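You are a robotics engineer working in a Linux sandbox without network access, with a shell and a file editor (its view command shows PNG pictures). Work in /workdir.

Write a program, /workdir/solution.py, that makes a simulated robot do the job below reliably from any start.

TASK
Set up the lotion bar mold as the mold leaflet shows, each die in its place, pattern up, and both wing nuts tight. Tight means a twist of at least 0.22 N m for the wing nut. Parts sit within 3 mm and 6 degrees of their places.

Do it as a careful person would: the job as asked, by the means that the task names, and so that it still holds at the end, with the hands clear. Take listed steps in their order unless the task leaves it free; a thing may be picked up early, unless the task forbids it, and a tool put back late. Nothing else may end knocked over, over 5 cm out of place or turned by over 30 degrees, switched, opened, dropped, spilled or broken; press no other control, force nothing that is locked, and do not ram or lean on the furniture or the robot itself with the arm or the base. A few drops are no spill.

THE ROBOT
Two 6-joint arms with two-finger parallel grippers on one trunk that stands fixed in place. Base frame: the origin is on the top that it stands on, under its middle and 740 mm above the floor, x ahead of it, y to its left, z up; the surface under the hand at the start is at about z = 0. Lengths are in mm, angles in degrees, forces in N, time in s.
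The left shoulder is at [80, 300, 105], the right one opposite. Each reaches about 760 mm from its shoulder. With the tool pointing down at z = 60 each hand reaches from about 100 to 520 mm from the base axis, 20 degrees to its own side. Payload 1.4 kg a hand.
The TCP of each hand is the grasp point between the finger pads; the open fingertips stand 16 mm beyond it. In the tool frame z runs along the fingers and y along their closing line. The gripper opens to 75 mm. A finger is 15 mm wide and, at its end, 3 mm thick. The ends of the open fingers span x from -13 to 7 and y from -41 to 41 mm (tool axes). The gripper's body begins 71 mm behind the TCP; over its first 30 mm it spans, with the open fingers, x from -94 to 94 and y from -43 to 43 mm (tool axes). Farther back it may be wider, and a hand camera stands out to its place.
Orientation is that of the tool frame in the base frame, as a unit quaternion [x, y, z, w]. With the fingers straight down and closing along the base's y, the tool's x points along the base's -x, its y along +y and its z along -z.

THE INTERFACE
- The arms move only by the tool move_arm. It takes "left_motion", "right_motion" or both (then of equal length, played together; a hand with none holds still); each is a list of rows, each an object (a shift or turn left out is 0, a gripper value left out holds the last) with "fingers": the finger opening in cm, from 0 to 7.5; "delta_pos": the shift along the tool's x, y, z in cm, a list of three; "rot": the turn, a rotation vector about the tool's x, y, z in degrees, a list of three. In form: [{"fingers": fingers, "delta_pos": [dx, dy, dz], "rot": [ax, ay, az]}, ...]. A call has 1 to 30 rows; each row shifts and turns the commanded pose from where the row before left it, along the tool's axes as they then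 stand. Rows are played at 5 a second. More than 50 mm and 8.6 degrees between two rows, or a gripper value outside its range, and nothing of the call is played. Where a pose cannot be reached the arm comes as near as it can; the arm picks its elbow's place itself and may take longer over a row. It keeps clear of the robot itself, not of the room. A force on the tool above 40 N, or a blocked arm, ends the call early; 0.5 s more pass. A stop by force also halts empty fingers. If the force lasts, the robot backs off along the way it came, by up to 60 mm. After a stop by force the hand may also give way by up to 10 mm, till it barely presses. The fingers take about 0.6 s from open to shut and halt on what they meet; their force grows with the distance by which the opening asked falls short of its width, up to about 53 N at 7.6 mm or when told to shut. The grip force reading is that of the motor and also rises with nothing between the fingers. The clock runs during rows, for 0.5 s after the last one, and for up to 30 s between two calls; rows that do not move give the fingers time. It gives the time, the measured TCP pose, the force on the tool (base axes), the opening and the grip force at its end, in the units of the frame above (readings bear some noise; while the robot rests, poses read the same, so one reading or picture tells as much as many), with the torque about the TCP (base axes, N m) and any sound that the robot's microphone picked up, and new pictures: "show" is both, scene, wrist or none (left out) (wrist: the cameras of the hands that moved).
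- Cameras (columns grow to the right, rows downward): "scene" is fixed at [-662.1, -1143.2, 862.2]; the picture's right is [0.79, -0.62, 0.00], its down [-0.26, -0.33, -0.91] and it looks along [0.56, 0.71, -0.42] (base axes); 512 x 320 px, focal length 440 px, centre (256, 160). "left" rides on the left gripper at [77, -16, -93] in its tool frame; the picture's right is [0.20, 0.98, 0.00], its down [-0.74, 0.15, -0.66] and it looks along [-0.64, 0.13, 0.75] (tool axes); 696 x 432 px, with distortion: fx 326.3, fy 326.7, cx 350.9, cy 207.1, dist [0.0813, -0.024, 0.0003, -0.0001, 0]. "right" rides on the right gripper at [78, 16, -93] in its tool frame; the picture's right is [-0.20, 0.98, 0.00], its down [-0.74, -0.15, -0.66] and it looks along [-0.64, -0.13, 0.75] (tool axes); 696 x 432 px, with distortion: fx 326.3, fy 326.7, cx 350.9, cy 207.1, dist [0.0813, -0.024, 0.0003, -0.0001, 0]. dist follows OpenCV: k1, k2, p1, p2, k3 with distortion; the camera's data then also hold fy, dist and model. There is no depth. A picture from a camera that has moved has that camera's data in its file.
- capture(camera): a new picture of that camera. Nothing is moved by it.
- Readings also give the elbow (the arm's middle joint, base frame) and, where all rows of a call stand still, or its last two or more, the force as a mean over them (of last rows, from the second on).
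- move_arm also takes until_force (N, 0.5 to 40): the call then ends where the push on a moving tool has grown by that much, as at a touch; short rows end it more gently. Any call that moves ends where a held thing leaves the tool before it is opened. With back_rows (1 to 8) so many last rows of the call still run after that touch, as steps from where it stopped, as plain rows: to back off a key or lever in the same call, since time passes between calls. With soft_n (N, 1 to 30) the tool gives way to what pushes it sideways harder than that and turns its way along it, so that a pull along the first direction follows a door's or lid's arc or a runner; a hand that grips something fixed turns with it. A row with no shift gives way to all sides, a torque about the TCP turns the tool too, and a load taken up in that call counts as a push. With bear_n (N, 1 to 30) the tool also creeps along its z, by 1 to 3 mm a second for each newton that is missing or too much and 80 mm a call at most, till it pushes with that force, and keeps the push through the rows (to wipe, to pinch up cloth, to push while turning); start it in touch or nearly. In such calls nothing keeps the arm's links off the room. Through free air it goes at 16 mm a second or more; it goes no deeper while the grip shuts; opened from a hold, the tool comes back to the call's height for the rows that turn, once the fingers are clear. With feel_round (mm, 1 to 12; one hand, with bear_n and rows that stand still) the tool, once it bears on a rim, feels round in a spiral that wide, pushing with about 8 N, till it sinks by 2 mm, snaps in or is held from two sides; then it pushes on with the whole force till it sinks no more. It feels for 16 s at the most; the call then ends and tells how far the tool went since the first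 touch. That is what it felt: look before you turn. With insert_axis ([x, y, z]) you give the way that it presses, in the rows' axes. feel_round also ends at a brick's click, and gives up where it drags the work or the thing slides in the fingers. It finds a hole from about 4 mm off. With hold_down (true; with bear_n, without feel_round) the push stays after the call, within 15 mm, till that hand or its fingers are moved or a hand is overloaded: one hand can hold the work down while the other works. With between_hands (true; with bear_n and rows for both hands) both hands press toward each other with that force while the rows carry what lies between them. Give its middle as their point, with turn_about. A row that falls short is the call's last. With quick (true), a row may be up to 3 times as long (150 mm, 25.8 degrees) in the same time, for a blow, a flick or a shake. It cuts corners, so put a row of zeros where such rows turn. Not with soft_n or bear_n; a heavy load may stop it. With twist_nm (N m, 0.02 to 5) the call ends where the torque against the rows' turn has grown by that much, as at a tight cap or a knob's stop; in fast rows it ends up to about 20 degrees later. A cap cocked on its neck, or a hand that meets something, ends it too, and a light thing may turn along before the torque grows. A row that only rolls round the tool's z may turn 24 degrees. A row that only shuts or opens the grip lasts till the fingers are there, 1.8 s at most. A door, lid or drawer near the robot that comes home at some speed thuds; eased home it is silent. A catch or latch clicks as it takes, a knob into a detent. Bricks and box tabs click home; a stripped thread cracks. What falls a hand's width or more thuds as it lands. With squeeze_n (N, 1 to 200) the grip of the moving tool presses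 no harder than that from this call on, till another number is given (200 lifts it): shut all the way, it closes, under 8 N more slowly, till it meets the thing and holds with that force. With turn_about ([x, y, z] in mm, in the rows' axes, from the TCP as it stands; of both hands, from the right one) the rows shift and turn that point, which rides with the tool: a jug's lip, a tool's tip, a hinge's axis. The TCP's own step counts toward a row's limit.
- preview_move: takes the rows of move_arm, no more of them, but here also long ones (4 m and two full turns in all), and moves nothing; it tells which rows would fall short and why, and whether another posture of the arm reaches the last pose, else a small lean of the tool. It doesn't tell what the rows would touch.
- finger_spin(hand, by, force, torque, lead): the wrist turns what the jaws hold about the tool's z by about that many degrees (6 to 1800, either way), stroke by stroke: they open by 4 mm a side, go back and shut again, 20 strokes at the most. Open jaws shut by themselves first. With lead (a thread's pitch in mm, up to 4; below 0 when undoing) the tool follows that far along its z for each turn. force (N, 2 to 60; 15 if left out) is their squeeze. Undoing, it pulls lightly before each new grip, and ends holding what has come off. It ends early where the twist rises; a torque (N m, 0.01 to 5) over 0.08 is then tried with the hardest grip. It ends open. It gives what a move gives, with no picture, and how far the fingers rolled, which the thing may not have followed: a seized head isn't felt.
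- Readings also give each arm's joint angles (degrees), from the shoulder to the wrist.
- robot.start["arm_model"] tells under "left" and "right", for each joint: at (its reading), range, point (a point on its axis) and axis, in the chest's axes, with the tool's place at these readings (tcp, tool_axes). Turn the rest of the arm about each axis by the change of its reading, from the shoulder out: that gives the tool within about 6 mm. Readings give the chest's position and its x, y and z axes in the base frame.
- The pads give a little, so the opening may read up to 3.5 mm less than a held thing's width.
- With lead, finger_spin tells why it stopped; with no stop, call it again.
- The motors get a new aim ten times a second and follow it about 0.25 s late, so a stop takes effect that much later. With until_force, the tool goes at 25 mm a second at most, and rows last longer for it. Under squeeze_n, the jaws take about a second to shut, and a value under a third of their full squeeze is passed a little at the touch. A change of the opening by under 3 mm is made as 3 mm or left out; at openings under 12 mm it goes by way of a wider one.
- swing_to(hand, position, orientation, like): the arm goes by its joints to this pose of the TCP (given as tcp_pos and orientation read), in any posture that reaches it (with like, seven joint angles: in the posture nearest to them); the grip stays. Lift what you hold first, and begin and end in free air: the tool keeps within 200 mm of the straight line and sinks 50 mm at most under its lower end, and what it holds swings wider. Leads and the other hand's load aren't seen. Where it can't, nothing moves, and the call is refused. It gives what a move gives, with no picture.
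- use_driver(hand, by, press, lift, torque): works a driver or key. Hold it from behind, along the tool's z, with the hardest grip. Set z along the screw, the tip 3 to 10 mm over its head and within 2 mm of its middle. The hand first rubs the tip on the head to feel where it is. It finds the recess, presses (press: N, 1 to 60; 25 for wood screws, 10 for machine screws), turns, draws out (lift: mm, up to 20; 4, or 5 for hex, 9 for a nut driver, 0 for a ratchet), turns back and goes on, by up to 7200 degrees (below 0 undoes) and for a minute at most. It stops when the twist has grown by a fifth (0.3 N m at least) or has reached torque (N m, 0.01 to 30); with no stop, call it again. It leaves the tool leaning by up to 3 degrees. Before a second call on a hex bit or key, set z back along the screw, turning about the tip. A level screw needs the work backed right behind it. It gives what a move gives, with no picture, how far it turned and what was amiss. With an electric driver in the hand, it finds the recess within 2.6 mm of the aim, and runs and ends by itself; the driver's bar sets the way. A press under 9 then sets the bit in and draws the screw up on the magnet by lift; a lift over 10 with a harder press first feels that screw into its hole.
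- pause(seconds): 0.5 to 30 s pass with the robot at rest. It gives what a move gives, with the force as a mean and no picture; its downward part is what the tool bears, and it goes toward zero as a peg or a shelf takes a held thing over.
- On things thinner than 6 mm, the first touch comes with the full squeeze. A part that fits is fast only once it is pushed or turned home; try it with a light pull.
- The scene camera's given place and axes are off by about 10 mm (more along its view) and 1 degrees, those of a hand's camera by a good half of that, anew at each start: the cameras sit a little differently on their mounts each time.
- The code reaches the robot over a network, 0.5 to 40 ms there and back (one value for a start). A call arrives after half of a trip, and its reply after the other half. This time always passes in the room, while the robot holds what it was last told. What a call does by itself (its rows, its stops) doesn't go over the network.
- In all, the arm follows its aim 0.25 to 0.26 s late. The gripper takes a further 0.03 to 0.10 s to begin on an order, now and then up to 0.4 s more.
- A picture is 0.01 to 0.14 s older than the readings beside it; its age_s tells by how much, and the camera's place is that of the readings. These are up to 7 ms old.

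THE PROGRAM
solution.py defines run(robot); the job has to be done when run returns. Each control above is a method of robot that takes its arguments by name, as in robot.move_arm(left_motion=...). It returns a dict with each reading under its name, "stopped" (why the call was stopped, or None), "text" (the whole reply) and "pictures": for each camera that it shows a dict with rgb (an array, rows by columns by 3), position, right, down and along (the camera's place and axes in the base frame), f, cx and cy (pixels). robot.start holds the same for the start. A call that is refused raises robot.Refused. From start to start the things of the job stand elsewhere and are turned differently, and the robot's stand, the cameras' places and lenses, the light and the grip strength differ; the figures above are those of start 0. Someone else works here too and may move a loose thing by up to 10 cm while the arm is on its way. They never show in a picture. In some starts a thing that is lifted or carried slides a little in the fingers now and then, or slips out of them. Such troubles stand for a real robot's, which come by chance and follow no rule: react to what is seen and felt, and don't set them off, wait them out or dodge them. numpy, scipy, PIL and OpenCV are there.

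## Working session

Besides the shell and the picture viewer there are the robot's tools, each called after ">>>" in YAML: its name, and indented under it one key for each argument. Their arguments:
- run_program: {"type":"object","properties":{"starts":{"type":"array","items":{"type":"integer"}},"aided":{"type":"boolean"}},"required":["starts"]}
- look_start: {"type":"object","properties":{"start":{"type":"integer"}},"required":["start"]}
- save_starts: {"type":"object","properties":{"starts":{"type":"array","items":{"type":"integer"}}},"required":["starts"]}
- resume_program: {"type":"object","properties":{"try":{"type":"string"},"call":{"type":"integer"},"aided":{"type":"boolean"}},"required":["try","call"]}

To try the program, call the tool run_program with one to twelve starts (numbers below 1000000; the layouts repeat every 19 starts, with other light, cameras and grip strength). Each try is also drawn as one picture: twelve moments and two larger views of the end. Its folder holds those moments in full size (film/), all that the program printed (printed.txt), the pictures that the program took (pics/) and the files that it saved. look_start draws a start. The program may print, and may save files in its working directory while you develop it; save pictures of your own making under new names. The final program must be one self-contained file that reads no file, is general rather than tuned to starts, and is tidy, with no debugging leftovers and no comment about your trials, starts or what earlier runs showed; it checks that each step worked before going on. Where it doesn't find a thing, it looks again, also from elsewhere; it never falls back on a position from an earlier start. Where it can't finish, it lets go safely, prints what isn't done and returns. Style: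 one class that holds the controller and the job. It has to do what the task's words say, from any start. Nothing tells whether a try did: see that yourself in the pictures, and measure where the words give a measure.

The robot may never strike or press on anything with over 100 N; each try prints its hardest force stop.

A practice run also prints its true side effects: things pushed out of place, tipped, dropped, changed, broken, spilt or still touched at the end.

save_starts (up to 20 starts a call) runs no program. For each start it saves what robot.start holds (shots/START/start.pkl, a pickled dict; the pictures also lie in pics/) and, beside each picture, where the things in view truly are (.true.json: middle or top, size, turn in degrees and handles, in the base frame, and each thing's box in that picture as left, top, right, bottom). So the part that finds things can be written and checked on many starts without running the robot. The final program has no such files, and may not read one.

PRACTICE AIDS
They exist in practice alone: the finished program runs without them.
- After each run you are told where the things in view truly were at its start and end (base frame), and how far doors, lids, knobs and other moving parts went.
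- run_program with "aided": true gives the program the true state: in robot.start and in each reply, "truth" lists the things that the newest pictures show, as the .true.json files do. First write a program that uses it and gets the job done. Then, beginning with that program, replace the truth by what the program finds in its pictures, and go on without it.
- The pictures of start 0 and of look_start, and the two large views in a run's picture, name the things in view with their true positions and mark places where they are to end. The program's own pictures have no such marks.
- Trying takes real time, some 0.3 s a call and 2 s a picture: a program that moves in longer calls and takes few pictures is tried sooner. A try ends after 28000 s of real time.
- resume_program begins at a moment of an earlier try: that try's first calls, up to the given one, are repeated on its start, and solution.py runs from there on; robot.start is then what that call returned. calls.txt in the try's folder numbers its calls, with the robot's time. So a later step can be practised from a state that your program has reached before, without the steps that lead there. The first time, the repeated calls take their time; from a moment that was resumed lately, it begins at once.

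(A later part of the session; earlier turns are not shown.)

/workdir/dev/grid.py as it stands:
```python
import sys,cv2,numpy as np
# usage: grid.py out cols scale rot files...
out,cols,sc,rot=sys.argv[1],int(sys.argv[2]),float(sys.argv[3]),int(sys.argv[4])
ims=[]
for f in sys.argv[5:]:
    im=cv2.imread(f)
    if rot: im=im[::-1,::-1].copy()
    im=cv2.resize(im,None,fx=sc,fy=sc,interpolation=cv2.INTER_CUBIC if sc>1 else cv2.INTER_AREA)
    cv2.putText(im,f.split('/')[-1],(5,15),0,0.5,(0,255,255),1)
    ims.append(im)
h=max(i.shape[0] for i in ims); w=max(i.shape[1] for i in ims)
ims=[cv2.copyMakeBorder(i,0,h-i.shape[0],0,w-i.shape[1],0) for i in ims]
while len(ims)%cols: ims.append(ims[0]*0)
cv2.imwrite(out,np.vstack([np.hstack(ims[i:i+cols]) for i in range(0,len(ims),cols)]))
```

```bash
cd /workdir/runs/004_start3; cut -d'T' -f1 printed.txt | sed 's/left //; s/right //' | head -75 | cut -c1-110; ls pics | grep png | tr '\n' ' '; cd ../../dev; P=../runs/004_start3/pics; python3 grid.py /workdir/g.png 2 1.15 1 $(ls $P/*_left.png | sed -n '2,3p;12,15p')
```

```text
 t 1.0 cmd [380 300 150] err [-0.3 -1.9  0.5] [-0.1  0.   0.1] F [3.2, -0.5, 1.7] 
leaf t 2.7 cmd [500. 180. 100.] err [-2.   0.8 -1.9] [-0.1  0.3 -0.1] F [-2.1, 0.6, -1.0] 
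leaf t 4.5 cmd [530. 350. 200.] err [1.7 1.  0.1] [-0.1 -0.3  0.2] F [-4.5, -0.2, -2.1] 
via t 6.2 cmd [380. 250. 150.] err [ 0.3 -2.2  1.1] [-0.3 -0.3 -0.5] F [4.0, -0.9, 2.3] 
plate t 8.8 cmd [356.5 168.  122. ] err [-2.4  0.9 -0.1] [ 0.   0.1 -0.3] F [3.0, -1.0, 0.8] 
plate t 10.5 cmd [373.  151.5 122. ] err [-0.4 -0.9  0.5] [-0.2 -0.2  0.2] F [-2.4, 0.4, -1.8] 
plate t 12.1 cmd [379. 129. 122.] err [-1.2 -0.4  0.7] [-0.3  0.   0.1] F [-3.3, 2.1, -1.9] 
plate t 13.9 cmd [370.9 103.2 122. ] err [1.3 0.4 0.8] [-0.2 -0.3  0.1] F [-5.0, 2.7, -2.7] 
plate t 15.6 cmd [350.9  87.3 122. ] err [-0.3 -1.4 -0.8] [-0.1  0.   0.1] F [0.8, -0.4, 0.6] 
plate t 17.4 cmd [326.2  84.7 122. ] err [-0.8  0.6  0.7] [-0.1  0.1  0.3] F [2.1, -1.7, 1.0] 
plate t 18.9 cmd [305.1  94.5 122. ] err [-0.8 -0.   0.3] [0.  0.  0.4] F [1.3, -1.8, 0.0] 
plate t 21.3 cmd [334. 129. 122.] err [0.2 1.3 0.3] [ 0.3 -0.1 -0.4] F [-1.2, 1.3, -0.6] 
platelow t 22.4 cmd [343.4 105.8  70. ] err [0.6 2.3 0.2] [-0.2 -0.1  0. ] F [-3.9, 3.0, -0.9] 
platelow t 23.4 cmd [337.7 119.7  45. ] err [-0.3 -0.2  1. ] [-0.1 -0.1  0.3] F [2.7, -2.8, 0.0] 
platelow t 24.6 cmd [322.8 156.8  45. ] err [-2.4  0.5  0.4] [-0.   0.1  0.2] F [0.6, -1.5, 0.3] 
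platelow t 25.5 cmd [311.5 184.6  50. ] err [-0.6  1.1 -0.1] [-0.   0.1  0. ] F [1.3, -1.4, -0.3] 
via t 26.9 cmd [334. 129. 122.] err [ 4.5  0.  -1.7] [ 0.3 -0.4 -0.2] F [-1.3, 1.3, -0.8] 
fingers t 28.6 cmd [334. 129. 122.] err [ 4.1  0.2 -1.8] [-0.  -0.3  0. ] F [1.1, -1.3, 1.1] 
fingers t 30.4 cmd [334. 129. 122.] err [ 4.3  0.3 -1.8] [-0.1 -0.3  0. ] F [-0.1, 0.4, -0.6] 
fingers t 32.1 cmd [334. 129. 122.] err [ 4.2 -0.1 -1.3] [-0.1 -0.3  0. ] F [-0.3, 0.2, 0.2] 
fingers t 33.7 cmd [334. 129. 122.] err [ 4.1 -0.3 -1.7] [ 0.1 -0.1 -0.1] F [1.8, -1.4, 0.7] 
open t 35.5 cmd [334. 129. 122.] err [ 4.1 -0.2 -1.3] [ 0.1 -0.1 -0.1] F [-0.4, -0.1, 0.3] 
via t 38.0 cmd [330. 300. 130.] err [ 0.4 -0.3 -0.1] [ 0.  -0.2 -0.3] F [1.2, 0.8, 0.8] 
walls t 39.6 cmd [359.  447.8 120. ] err [-0.5  0.5  0.9] [-0.3 -0.3  0.2] F [1.5, 1.6, 0.7] 
frame t 40.9 cmd [435.1 423.1  85. ] err [0.4 0.5 3.1] [ 0.3  0.1 -0.3] F [-5.5, -2.2, -1.5] 
walls t 42.5 cmd [302.  466.4  85. ] err [0.3 0.5 0.3] [-0.1 -0.2  0.1] F [2.7, 1.1, 0.4] 
walls t 45.6 cmd [278.7 410.8  80. ] err [-0.8  0.4 -0.2] [ 0.2  0.2 -0.2] F [1.1, 1.2, 0.0] 
walls t 46.8 cmd [297.2 467.9  80. ] err [-1.6 -0.3  0.1] [ 0.3 -0.1  0.3] F [-3.3, -4.0, -0.1] 
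walls t 47.9 cmd [315.7 525.   80. ] err [ 0.2 -1.4 -0.6] [-0.1 -0.1  0.4] F [-4.1, -4.7, -1.7] 
walls t 49.1 cmd [331.2 572.5  80. ] err [-2.1 -1.6 -1.9] [-0.4 -0.2  0.2] F [-2.6, -3.6, -0.3] 
walls t 51.0 cmd [321.  460.2  85. ] err [0.1 1.4 1. ] [ 0.2  0.  -0.2] F [1.7, 3.0, 0.2] 
frame t 53.0 cmd [420.6 459.4  75. ] err [-0.3 -0.2 -0.5] [-0.3 -0.3  0.3] F [-1.8, -0.9, -1.1] 
div t 54.4 cmd [ 379.  -235.6   80. ] err [ 0.9  0.  -1.2] [-0.1 -0.   0.4] F [-0.7, 0.1, 0.4] 
div t 56.3 cmd [ 389.  -235.4   75. ] err [-0.6  0.7 -2.3] [ 0.2  0.3 -0.3] F [2.8, 0.7, 0.8] 
div t 58.3 cmd [ 379.  -235.6   75. ] err [-0.6  0.5  0. ] [-0.1  0.4  0. ] F [2.3, 0.8, 0.4] 
nut t 59.6 cmd [ 298.1 -187.    60. ] err [ 0.9 -1.4 -1.9] [-0.2  0.4  0.3] F [1.9, 1.8, 0.2] 
nut t 61.0 cmd [ 298.6 -212.    45. ] err [-1.4  0.2 -1. ] [-0.1  0.1 -0. ] F [1.5, 0.2, -0.1] 
nut t 64.2 cmd [ 273.1 -187.4   45. ] err [ 0.4  0.  -0.4] [0.1 0.1 0. ] F [2.5, 2.3, 0.0] 
nut t 65.5 cmd [ 288.1 -187.2   50. ] err [-1.6 -0.8 -0.4] [-0.1  0.1 -0.1] F [-3.8, -0.2, -1.1] 
die t 66.7 cmd [ 227.5 -150.2   50. ] err [-0.3 -0.3 -1.6] [-0.1  0.2  0.2] F [1.7, 1.0, -0.1] 
die t 68.0 cmd [ 229.  -238.2   50. ] err [-1.9 -1.3  0.2] [-0.   0.1 -0.1] F [2.4, 1.4, 0.2] 
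die t 69.4 cmd [ 230.5 -326.2   50. ] err [-0.4 -0.8 -1.1] [ 0.1  0.1 -0.2] F [1.1, 1.2, -1.0] 
die t 70.7 cmd [ 249.  -237.9  120. ] err [-0.4  0.8  0.8] [-0.  -0.   0.2] F [-1.8, -1.4, -1.1] 
 t 73.4 cmd [300 400 125] err [ 2.5  0.2 -0.1] [-0.3 -0.2  0.2] F [2.3, 2.3, 1.9] 
 t 75.3 cmd [300. 150. 120.] err [-1.6  1.  -1. ] [-0.2 -0.3 -0.1] F [-2.9, 1.7, -1.5] 
step0 t 76.1 cmd [301. 150. 120.] err [-0.4  1.2 -1.2] [-0.2 -0.3 -0. ] F [-1.3, 0.8, -0.6] 
step0 t 76.8 cmd [302. 150. 120.] err [-0.6  0.2 -1.3] [-0.2 -0.2 -0. ] F [-1.9, 1.8, -1.2] 
step0 t 77.5 cmd [303. 150. 120.] err [-0.7 -0.2 -1.4] [-0.2 -0.3 -0. ] F [-0.9, 0.5, -1.1] 
step0 t 78.3 cmd [304. 150. 120.] err [-0.2 -0.2  0. ] [-0.2 -0.3 -0. ] F [-2.3, 0.3, -0.9] 
step0 t 79.0 cmd [305. 150. 120.] err [ 0.8 -0.2 -0.1] [-0.2 -0.3 -0. ] F [-3.0, 1.4, -1.0] 
step0 t 79.8 cmd [306. 150. 120.] err [-0.2  0.4 -0.1] [-0.2 -0.4 -0. ] F [0.5, -1.2, 0.4] 
step0 t 80.5 cmd [305. 150. 120.] err [-0.3  0.9 -0.3] [-0.2 -0.3 -0. ] F [1.0, -1.4, 0.9] 
step0 t 81.3 cmd [304. 150. 120.] err [ 0.7  0.9 -0.3] [-0.2 -0.3 -0. ] F [1.4, -1.4, 0.6] 
step0 t 82.0 cmd [303. 150. 120.] err [-0.3  1.3 -0.5] [-0.2 -0.3 -0.1] F [2.6, -1.3, 0.3] 
step0 t 82.8 cmd [302. 150. 120.] err [-0.4  1.1 -0.8] [-0.2 -0.2 -0.2] F [2.1, -0.6, -0.1] 
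step0 t 83.5 cmd [301. 150. 120.] err [ 0.5  1.1 -0.5] [-0.2 -0.2 -0.2] F [0.3, -0.3, -0.1] 
step0 t 84.2 cmd [300. 150. 120.] err [ 0.3  1.1 -0.2] [-0.2 -0.2 -0.2] F [3.2, -1.0, 2.0] 
step0 t 85.0 cmd [299. 150. 120.] err [-0.3  1.  -0.5] [-0.  -0.1 -0.3] F [3.1, -1.0, 1.0] 
step0 t 85.7 cmd [298. 150. 120.] err [-0.1  1.   0.3] [-0.1 -0.2 -0.3] F [1.7, -0.6, 0.1] 
step1 t 86.5 cmd [298. 151. 120.] err [-0.7  0.5  0.1] [-0.1 -0.2 -0.3] F [0.3, -1.1, 0.9] 
step1 t 87.2 cmd [298. 152. 120.] err [-0.9  1.   0.1] [-0.  -0.1 -0.1] F [3.1, -2.6, 1.0] 
step1 t 88.0 cmd [298. 153. 120.] err [-1.1  1.1 -0.2] [-0.  -0.1 -0. ] F [2.7, -1.7, 0.6] 
step1 t 88.7 cmd [298. 154. 120.] err [-0.6  0.6  0.3] [-0.2 -0.2 -0. ] F [0.1, -0.5, -0.3] 
step1 t 89.4 cmd [298. 155. 120.] err [-0.6 -0.4  0.4] [-0.2 -0.2 -0. ] F [0.6, -1.0, -1.3] 
step1 t 90.2 cmd [298. 156. 120.] err [-1.   0.2  0.2] [-0.2 -0.2 -0. ] F [1.9, -2.0, 1.8] 
step1 t 90.9 cmd [298. 155. 120.] err [-1.1  1.1  0.2] [-0.2 -0.2 -0. ] F [2.1, -1.1, 0.8] 
step1 t 91.7 cmd [298. 154. 120.] err [-1.   0.8  0.3] [-0.1 -0.2 -0.2] F [-2.2, 1.0, -0.4] 
step1 t 92.4 cmd [298. 153. 120.] err [-0.4  0.4  0.6] [-0.2 -0.3 -0.2] F [-1.8, 1.9, -1.3] 
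step1 t 93.2 cmd [298. 152. 120.] err [-0.4  0.7  0.6] [-0.2 -0.3 -0.3] F [-1.2, 1.6, -1.1] 
step1 t 93.9 cmd [298. 151. 120.] err [0.3 0.7 1.1] [-0.2 -0.3 -0.3] F [-1.4, 1.1, -1.6] 
step1 t 94.6 cmd [298. 150. 120.] err [-0.2  1.3  1. ] [-0.3 -0.3 -0.3] F [-0.9, -0.4, 0.2] 
step1 t 95.4 cmd [298. 149. 120.] err [0.  1.3 0.8] [-0.3 -0.3 -0.3] F [-1.5, 1.2, -0.4] 
step1 t 96.1 cmd [298. 148. 120.] err [-0.4  0.5  0.5] [-0.3 -0.3 -0.3] F [-1.6, 0.9, -0.5] 
step2 t 96.9 cmd [298. 148. 121.] err [0.2 0.5 0.8] [-0.3 -0.3 -0.1] F [-3.1, 1.3, -2.8] 
step2 t 97.6 cmd [298. 148. 122.] err [ 0.1  0.3 -0.2] [-0.3 -0.3 -0.1] F [-1.0, 0.9, -0.6] 
000_left.png 000_right.png 000_scene.png 002_left.png 003_left.png 004_left.png 006_left.png 007_left.png 008_left.png 010_left.png 011_left.png 012_left.png 014_left.png 015_left.png 016_left.png 018_left.png 019_left.png 020_left.png 021_left.png 022_left.png 024_left.png 025_left.png 026_left.png 029_left.png 030_left.png 032_left.png 033_left.png 034_left.png 036_left.png 037_left.png 038_left.png 039_left.png 041_left.png 042_right.png 043_right.png 045_right.png 046_right.png 047_right.png 048_right.png 050_right.png 051_right.png 052_right.png 053_right.png 055_right.png 
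```

View /workdir/g.png

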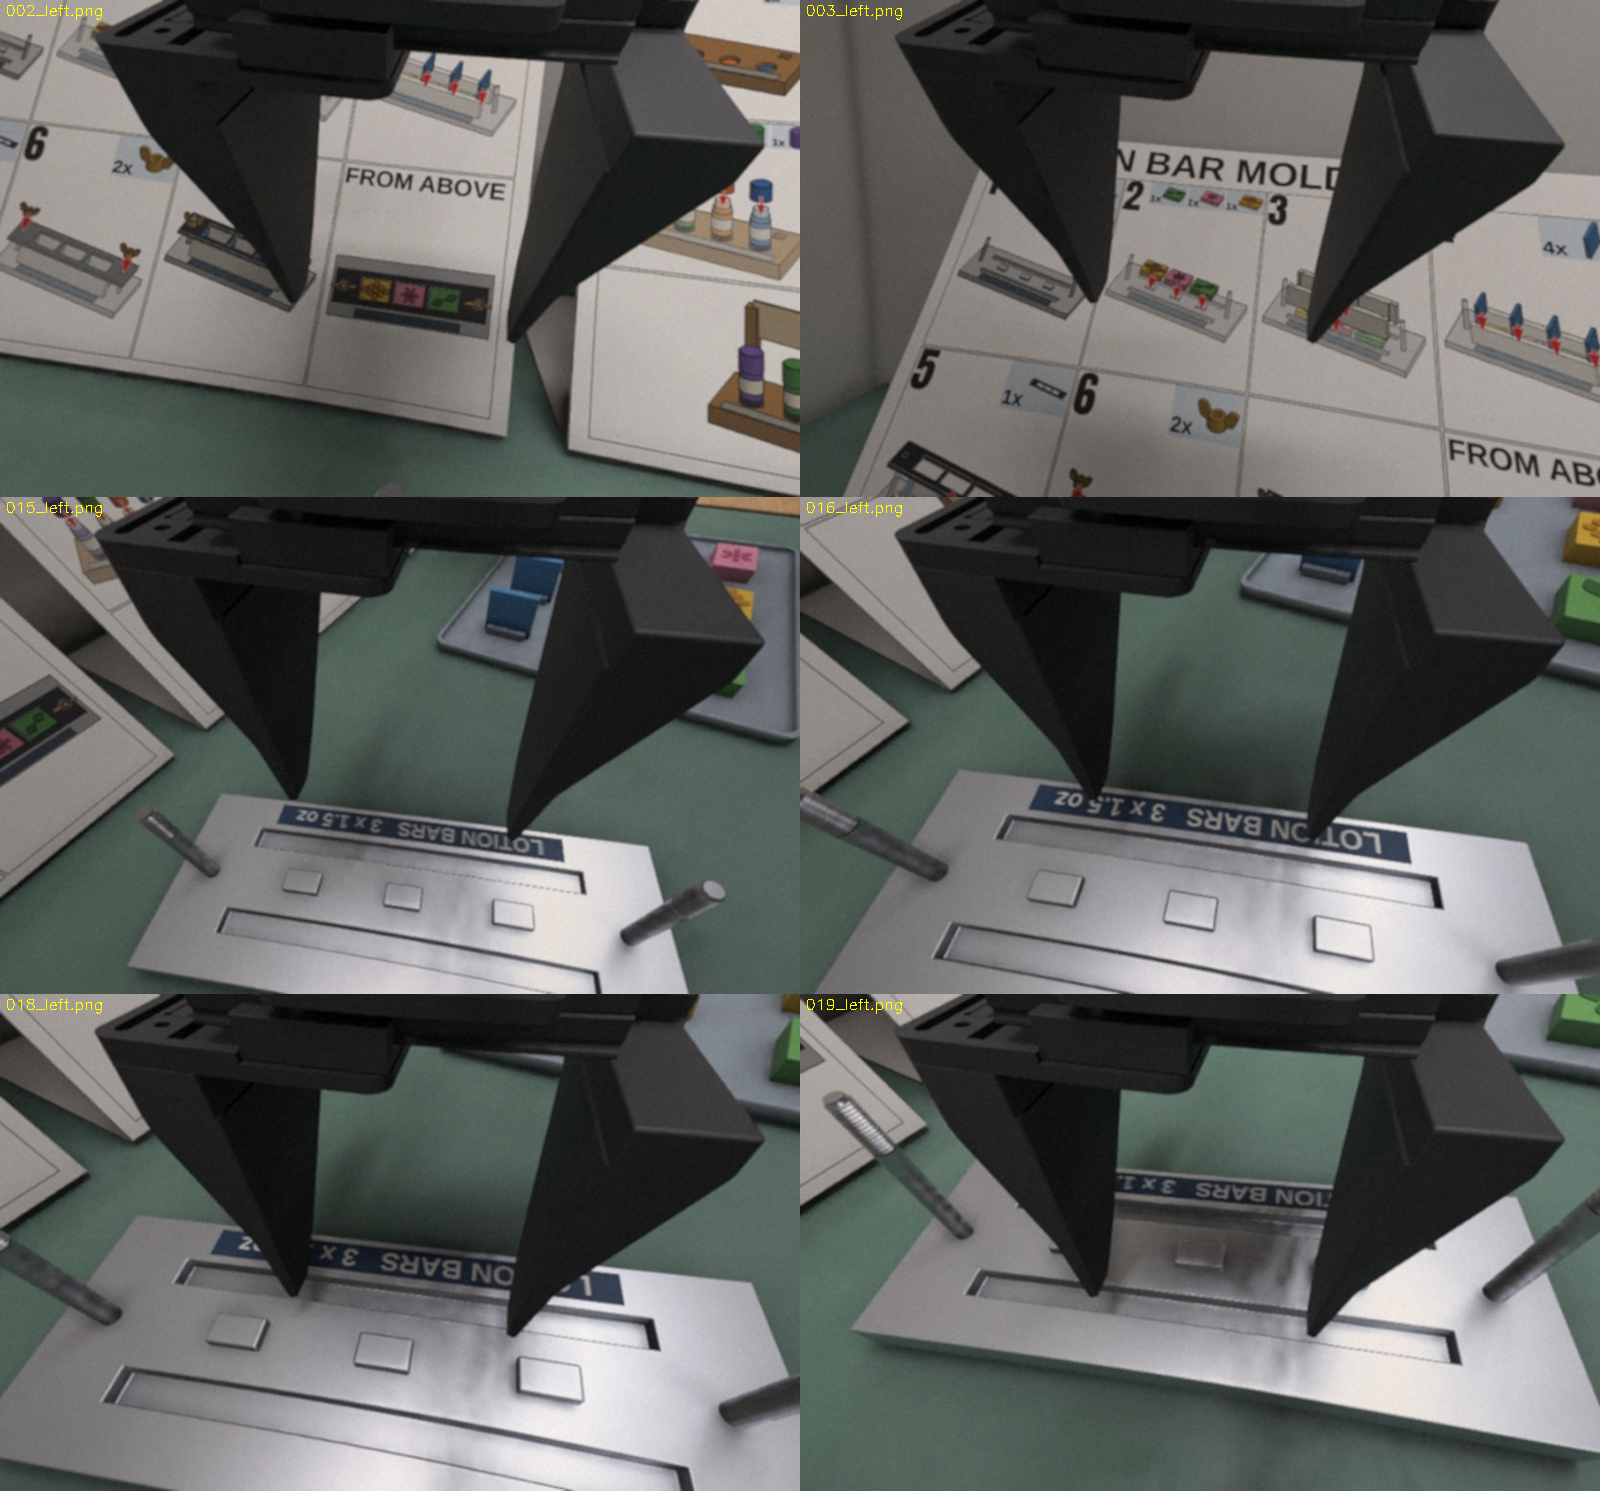

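```bash
cd /workdir/dev; P=../runs/004_start3/pics; python3 grid.py /workdir/g.png 2 1.15 1 $P/0{30,32,34,36,37,41}_left.png; python3 grid.py /workdir/g2.png 2 1.15 1 $P/0{43,45,47,48,51,52}_right.png
```

```text
(no output)
```

View /workdir/g.png

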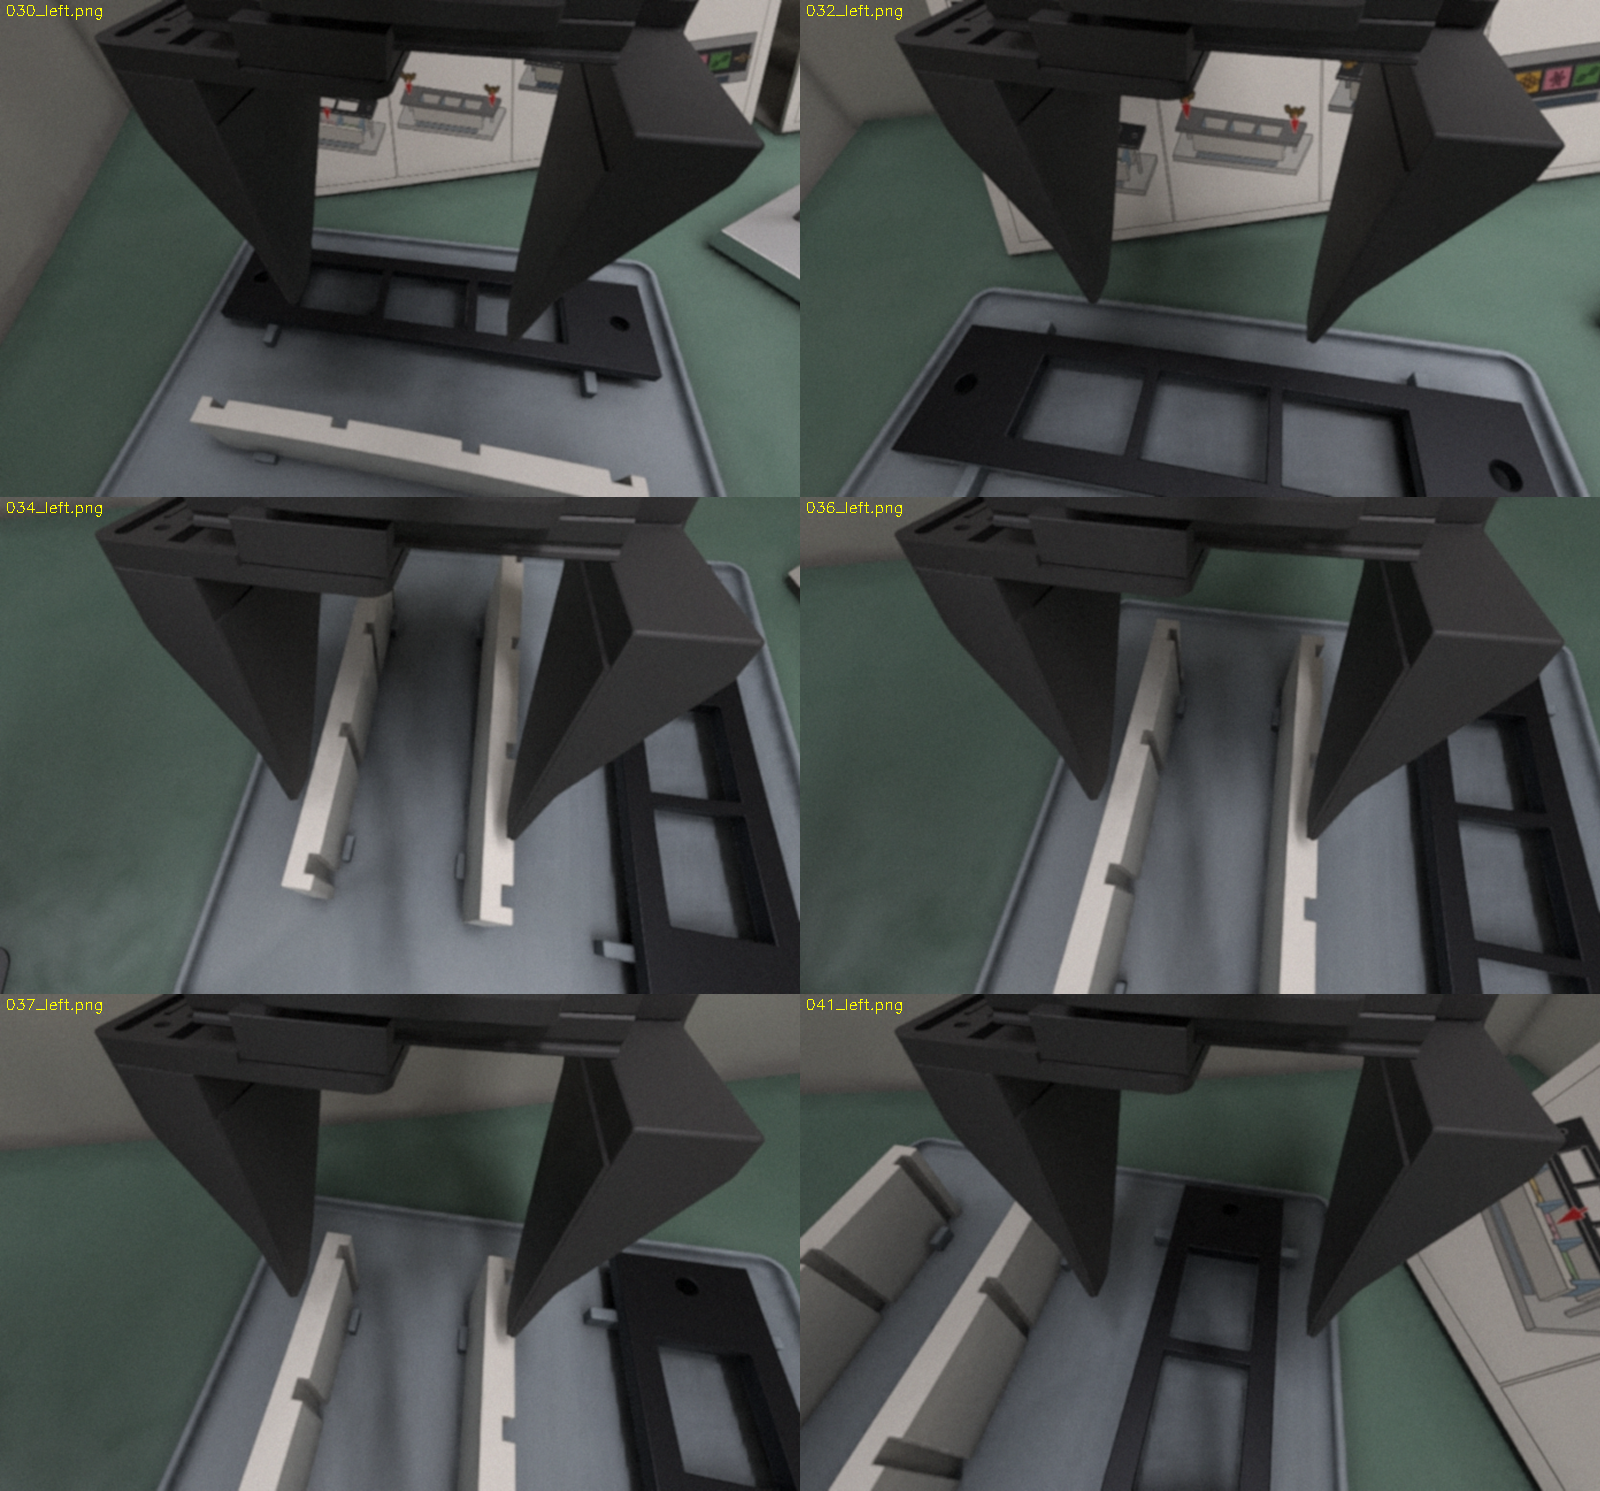

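View /workdir/g2.png

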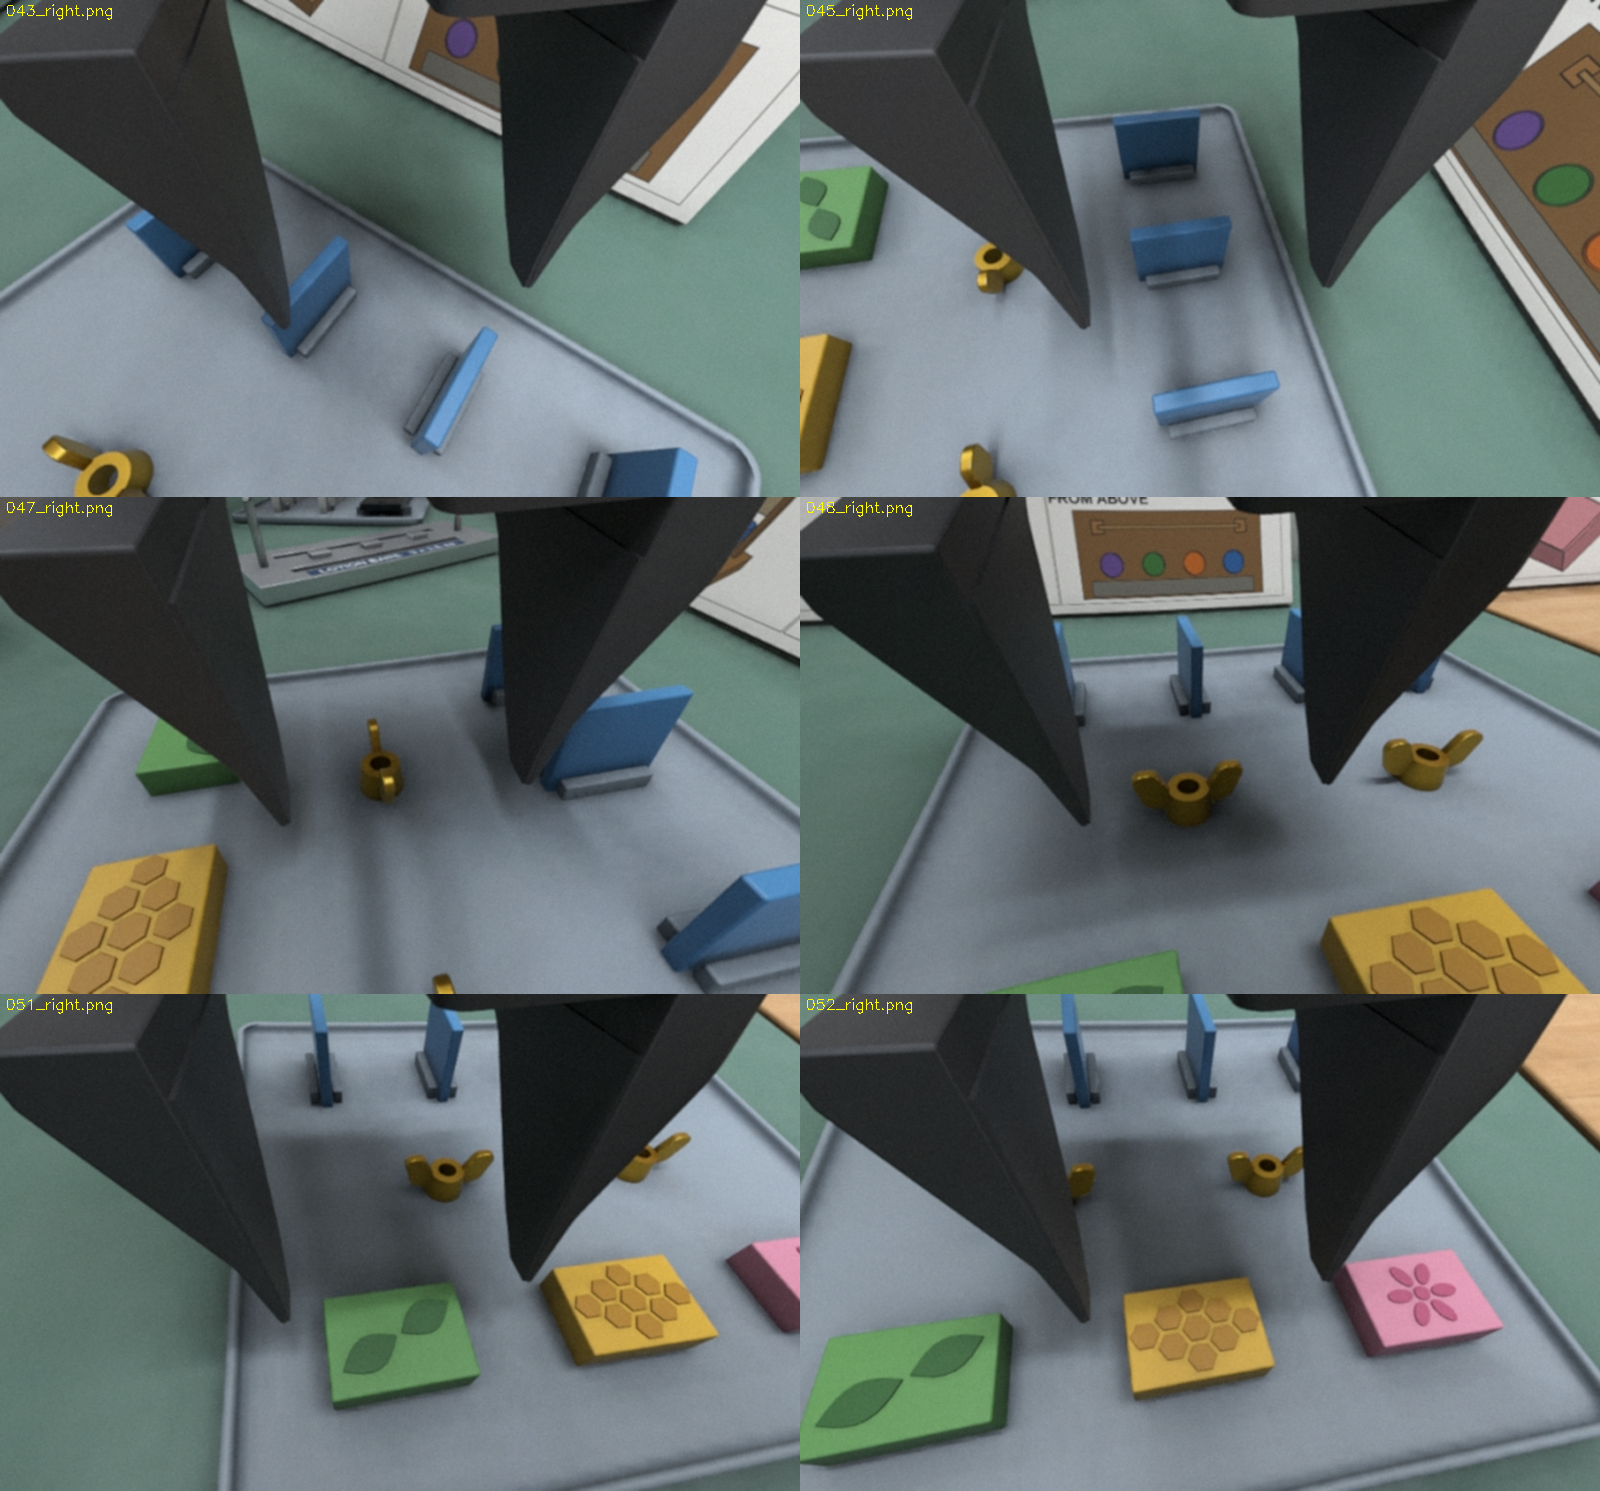

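```bash
cd /workdir/dev; cat > vz.py <<'EOF'
import numpy as np, cv2, pickle
from scipy.spatial.transform import Rotation as Rot
def load(run): return pickle.load(open(f'/workdir/runs/{run}/log.pkl','rb'))
def camT(p):
    T=np.eye(4); R=np.array([p['right'],p['down'],p['along']]).T
    u,_,vt=np.linalg.svd(R); T[:3,:3]=u@vt; T[:3,3]=p['position']; return T
def toolT(d,h):
    T=np.eye(4); T[:3,:3]=Rot.from_quat(d[h+'_orientation']).as_matrix(); T[:3,3]=d[h+'_tcp_pos']; return T
def proj(p,Xc):
    x=Xc[...,:2]/Xc[...,2:3]; r2=(x*x).sum(-1,keepdims=True); k=p['dist']
    xy=x[...,:1]*x[...,1:]
    xd=x*(1+k[0]*r2+k[1]*r2*r2)+np.concatenate([2*k[2]*xy+k[3]*(r2+2*x[...,:1]**2),k[2]*(r2+2*x[...,1:]**2)+2*k[3]*xy],-1)
    return xd*[p['f'],p['fy']]+[p['cx']-.5,p['cy']-.5]
def ap(T,X): return X@T[:3,:3].T+T[:3,3]
def pose(x=0,y=0,z=0,yaw=0):
    T=np.eye(4); T[:3,:3]=Rot.from_euler('z',yaw,degrees=True).as_matrix(); T[:3,3]=x,y,z; return T
def expT(v):
    T=np.eye(4); T[:3,:3]=Rot.from_rotvec(v[3:],degrees=True).as_matrix(); T[:3,3]=v[:3]; return T
def logT(T): return np.r_[T[:3,3],Rot.from_matrix(T[:3,:3]).as_rotvec(degrees=True)]
inv=np.linalg.inv
def ortho(p,Tco,xr,yr,z,res=4):
    xs=np.arange(xr[0],xr[1],1/res); ys=np.arange(yr[1],yr[0],-1/res)
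    X=np.stack(np.meshgrid(xs,ys)+(np.full((len(ys),len(xs)),z),),-1)
    u=proj(p,ap(Tco,X)).astype(np.float32)
    return cv2.remap(p['rgb'],u[...,0],u[...,1],cv2.INTER_CUBIC)
def save(f,im): cv2.imwrite(f,np.ascontiguousarray(im[:,:,::-1]))
EOF
cat > t2.py <<'EOF'
from vz import *
L=load('004_start3')
ims=[]
for i,d in enumerate(L):
    if d['tag'] in('plate','platelow'):
        p=d['pictures']['left']
        if i==5: print(np.round(inv(toolT(d,'left'))@camT(p),3))
        o=ortho(p,inv(camT(p))@pose(334,129,0,22),(-160,160),(-80,80),12,1.5)
        cv2.rectangle(o,(45,45),(435,195),(255,0,0),1); cv2.putText(o,str(i),(5,15),0,.5,(255,255,0))
        ims.append(o)
save('/workdir/g.png',np.vstack([np.hstack(ims[i:i+3]) for i in range(0,12,3)]))
EOF
python3 t2.py
```

```text
[[ 2.0000e-01 -7.3800e-01 -6.4500e-01  7.8285e+01]
 [ 9.8000e-01  1.5200e-01  1.3000e-01 -1.6353e+01]
 [ 3.0000e-03 -6.5700e-01  7.5300e-01 -9.3786e+01]
 [ 0.0000e+00  0.0000e+00  0.0000e+00  1.0000e+00]]
```

View /workdir/g.png

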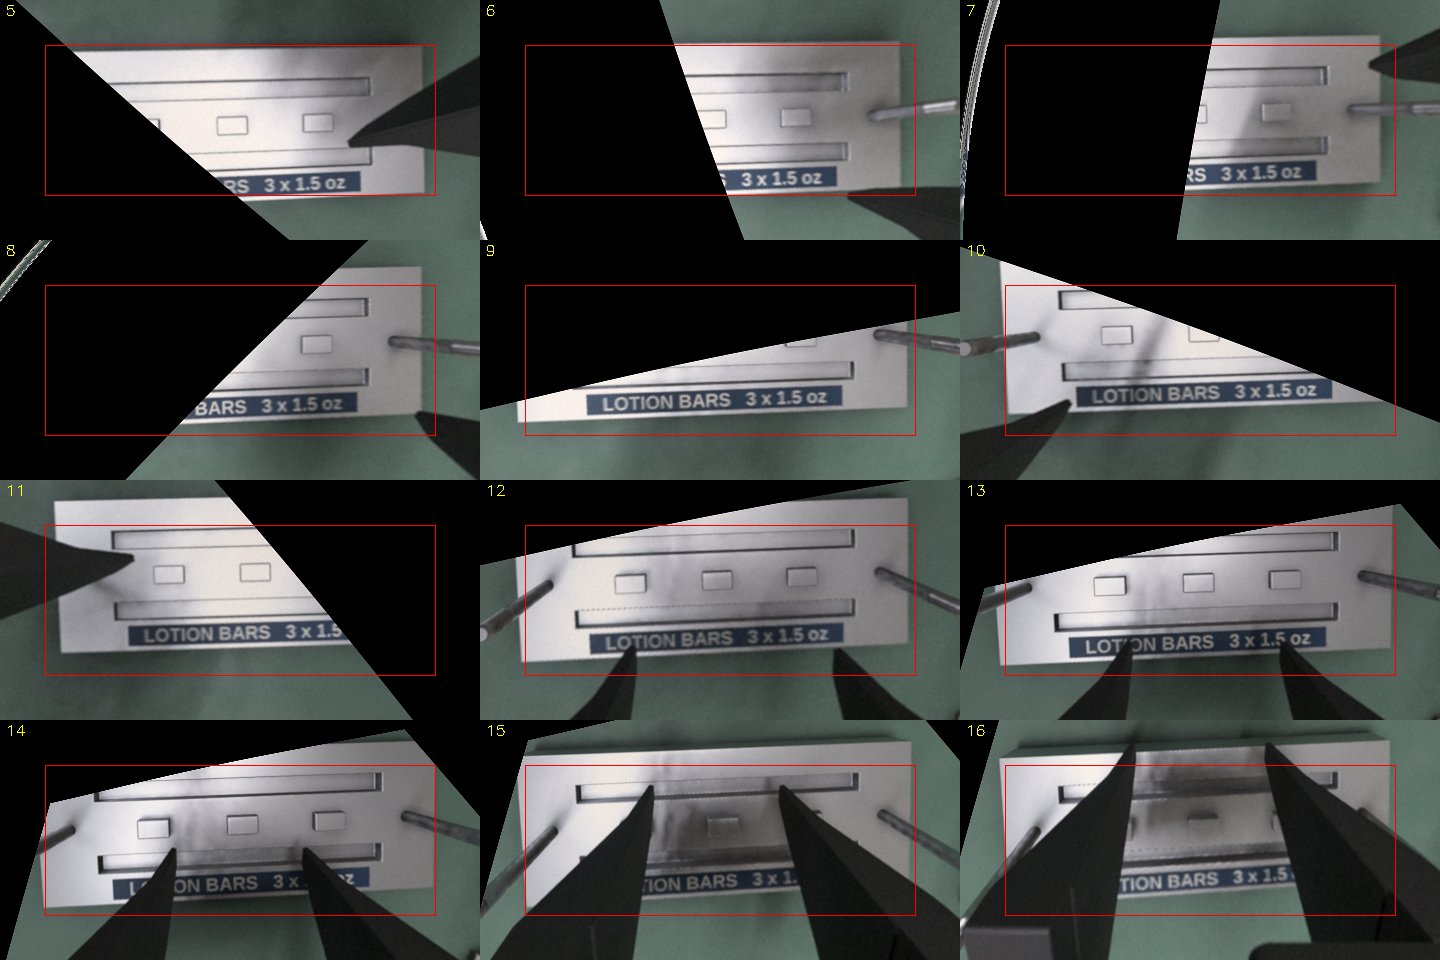

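```bash
cd /workdir/dev; cat > t3.py <<'EOF'
from vz import *
L=load('004_start3')
ims=[]
for i in (12,19,20,21):
    d=L[i]; print(d['tag'],d['left_finger_gap'])
    im=d['pictures']['left']['rgb']
    im=(255*(im/255.)**0.5).astype(np.uint8)
    im=cv2.resize(im,None,fx=1.2,fy=1.2,interpolation=cv2.INTER_CUBIC)
    for x in range(0,696,50): cv2.putText(im,str(x),(int(x*1.2),12),0,.35,(255,255,0)); cv2.line(im,(int(x*1.2),0),(int(x*1.2),6),(255,255,0))
    for y in range(50,432,50): cv2.putText(im,str(y),(0,int(y*1.2)),0,.35,(255,255,0)); cv2.line(im,(0,int(y*1.2)),(8,int(y*1.2)),(255,255,0))
    ims.append(im)
save('/workdir/g.png',np.vstack([np.hstack(ims[i:i+2]) for i in range(0,4,2)]))
EOF
python3 t3.py
```

```text
plate 75.0
fingers 25.1
fingers 6.0
fingers 0.0
```

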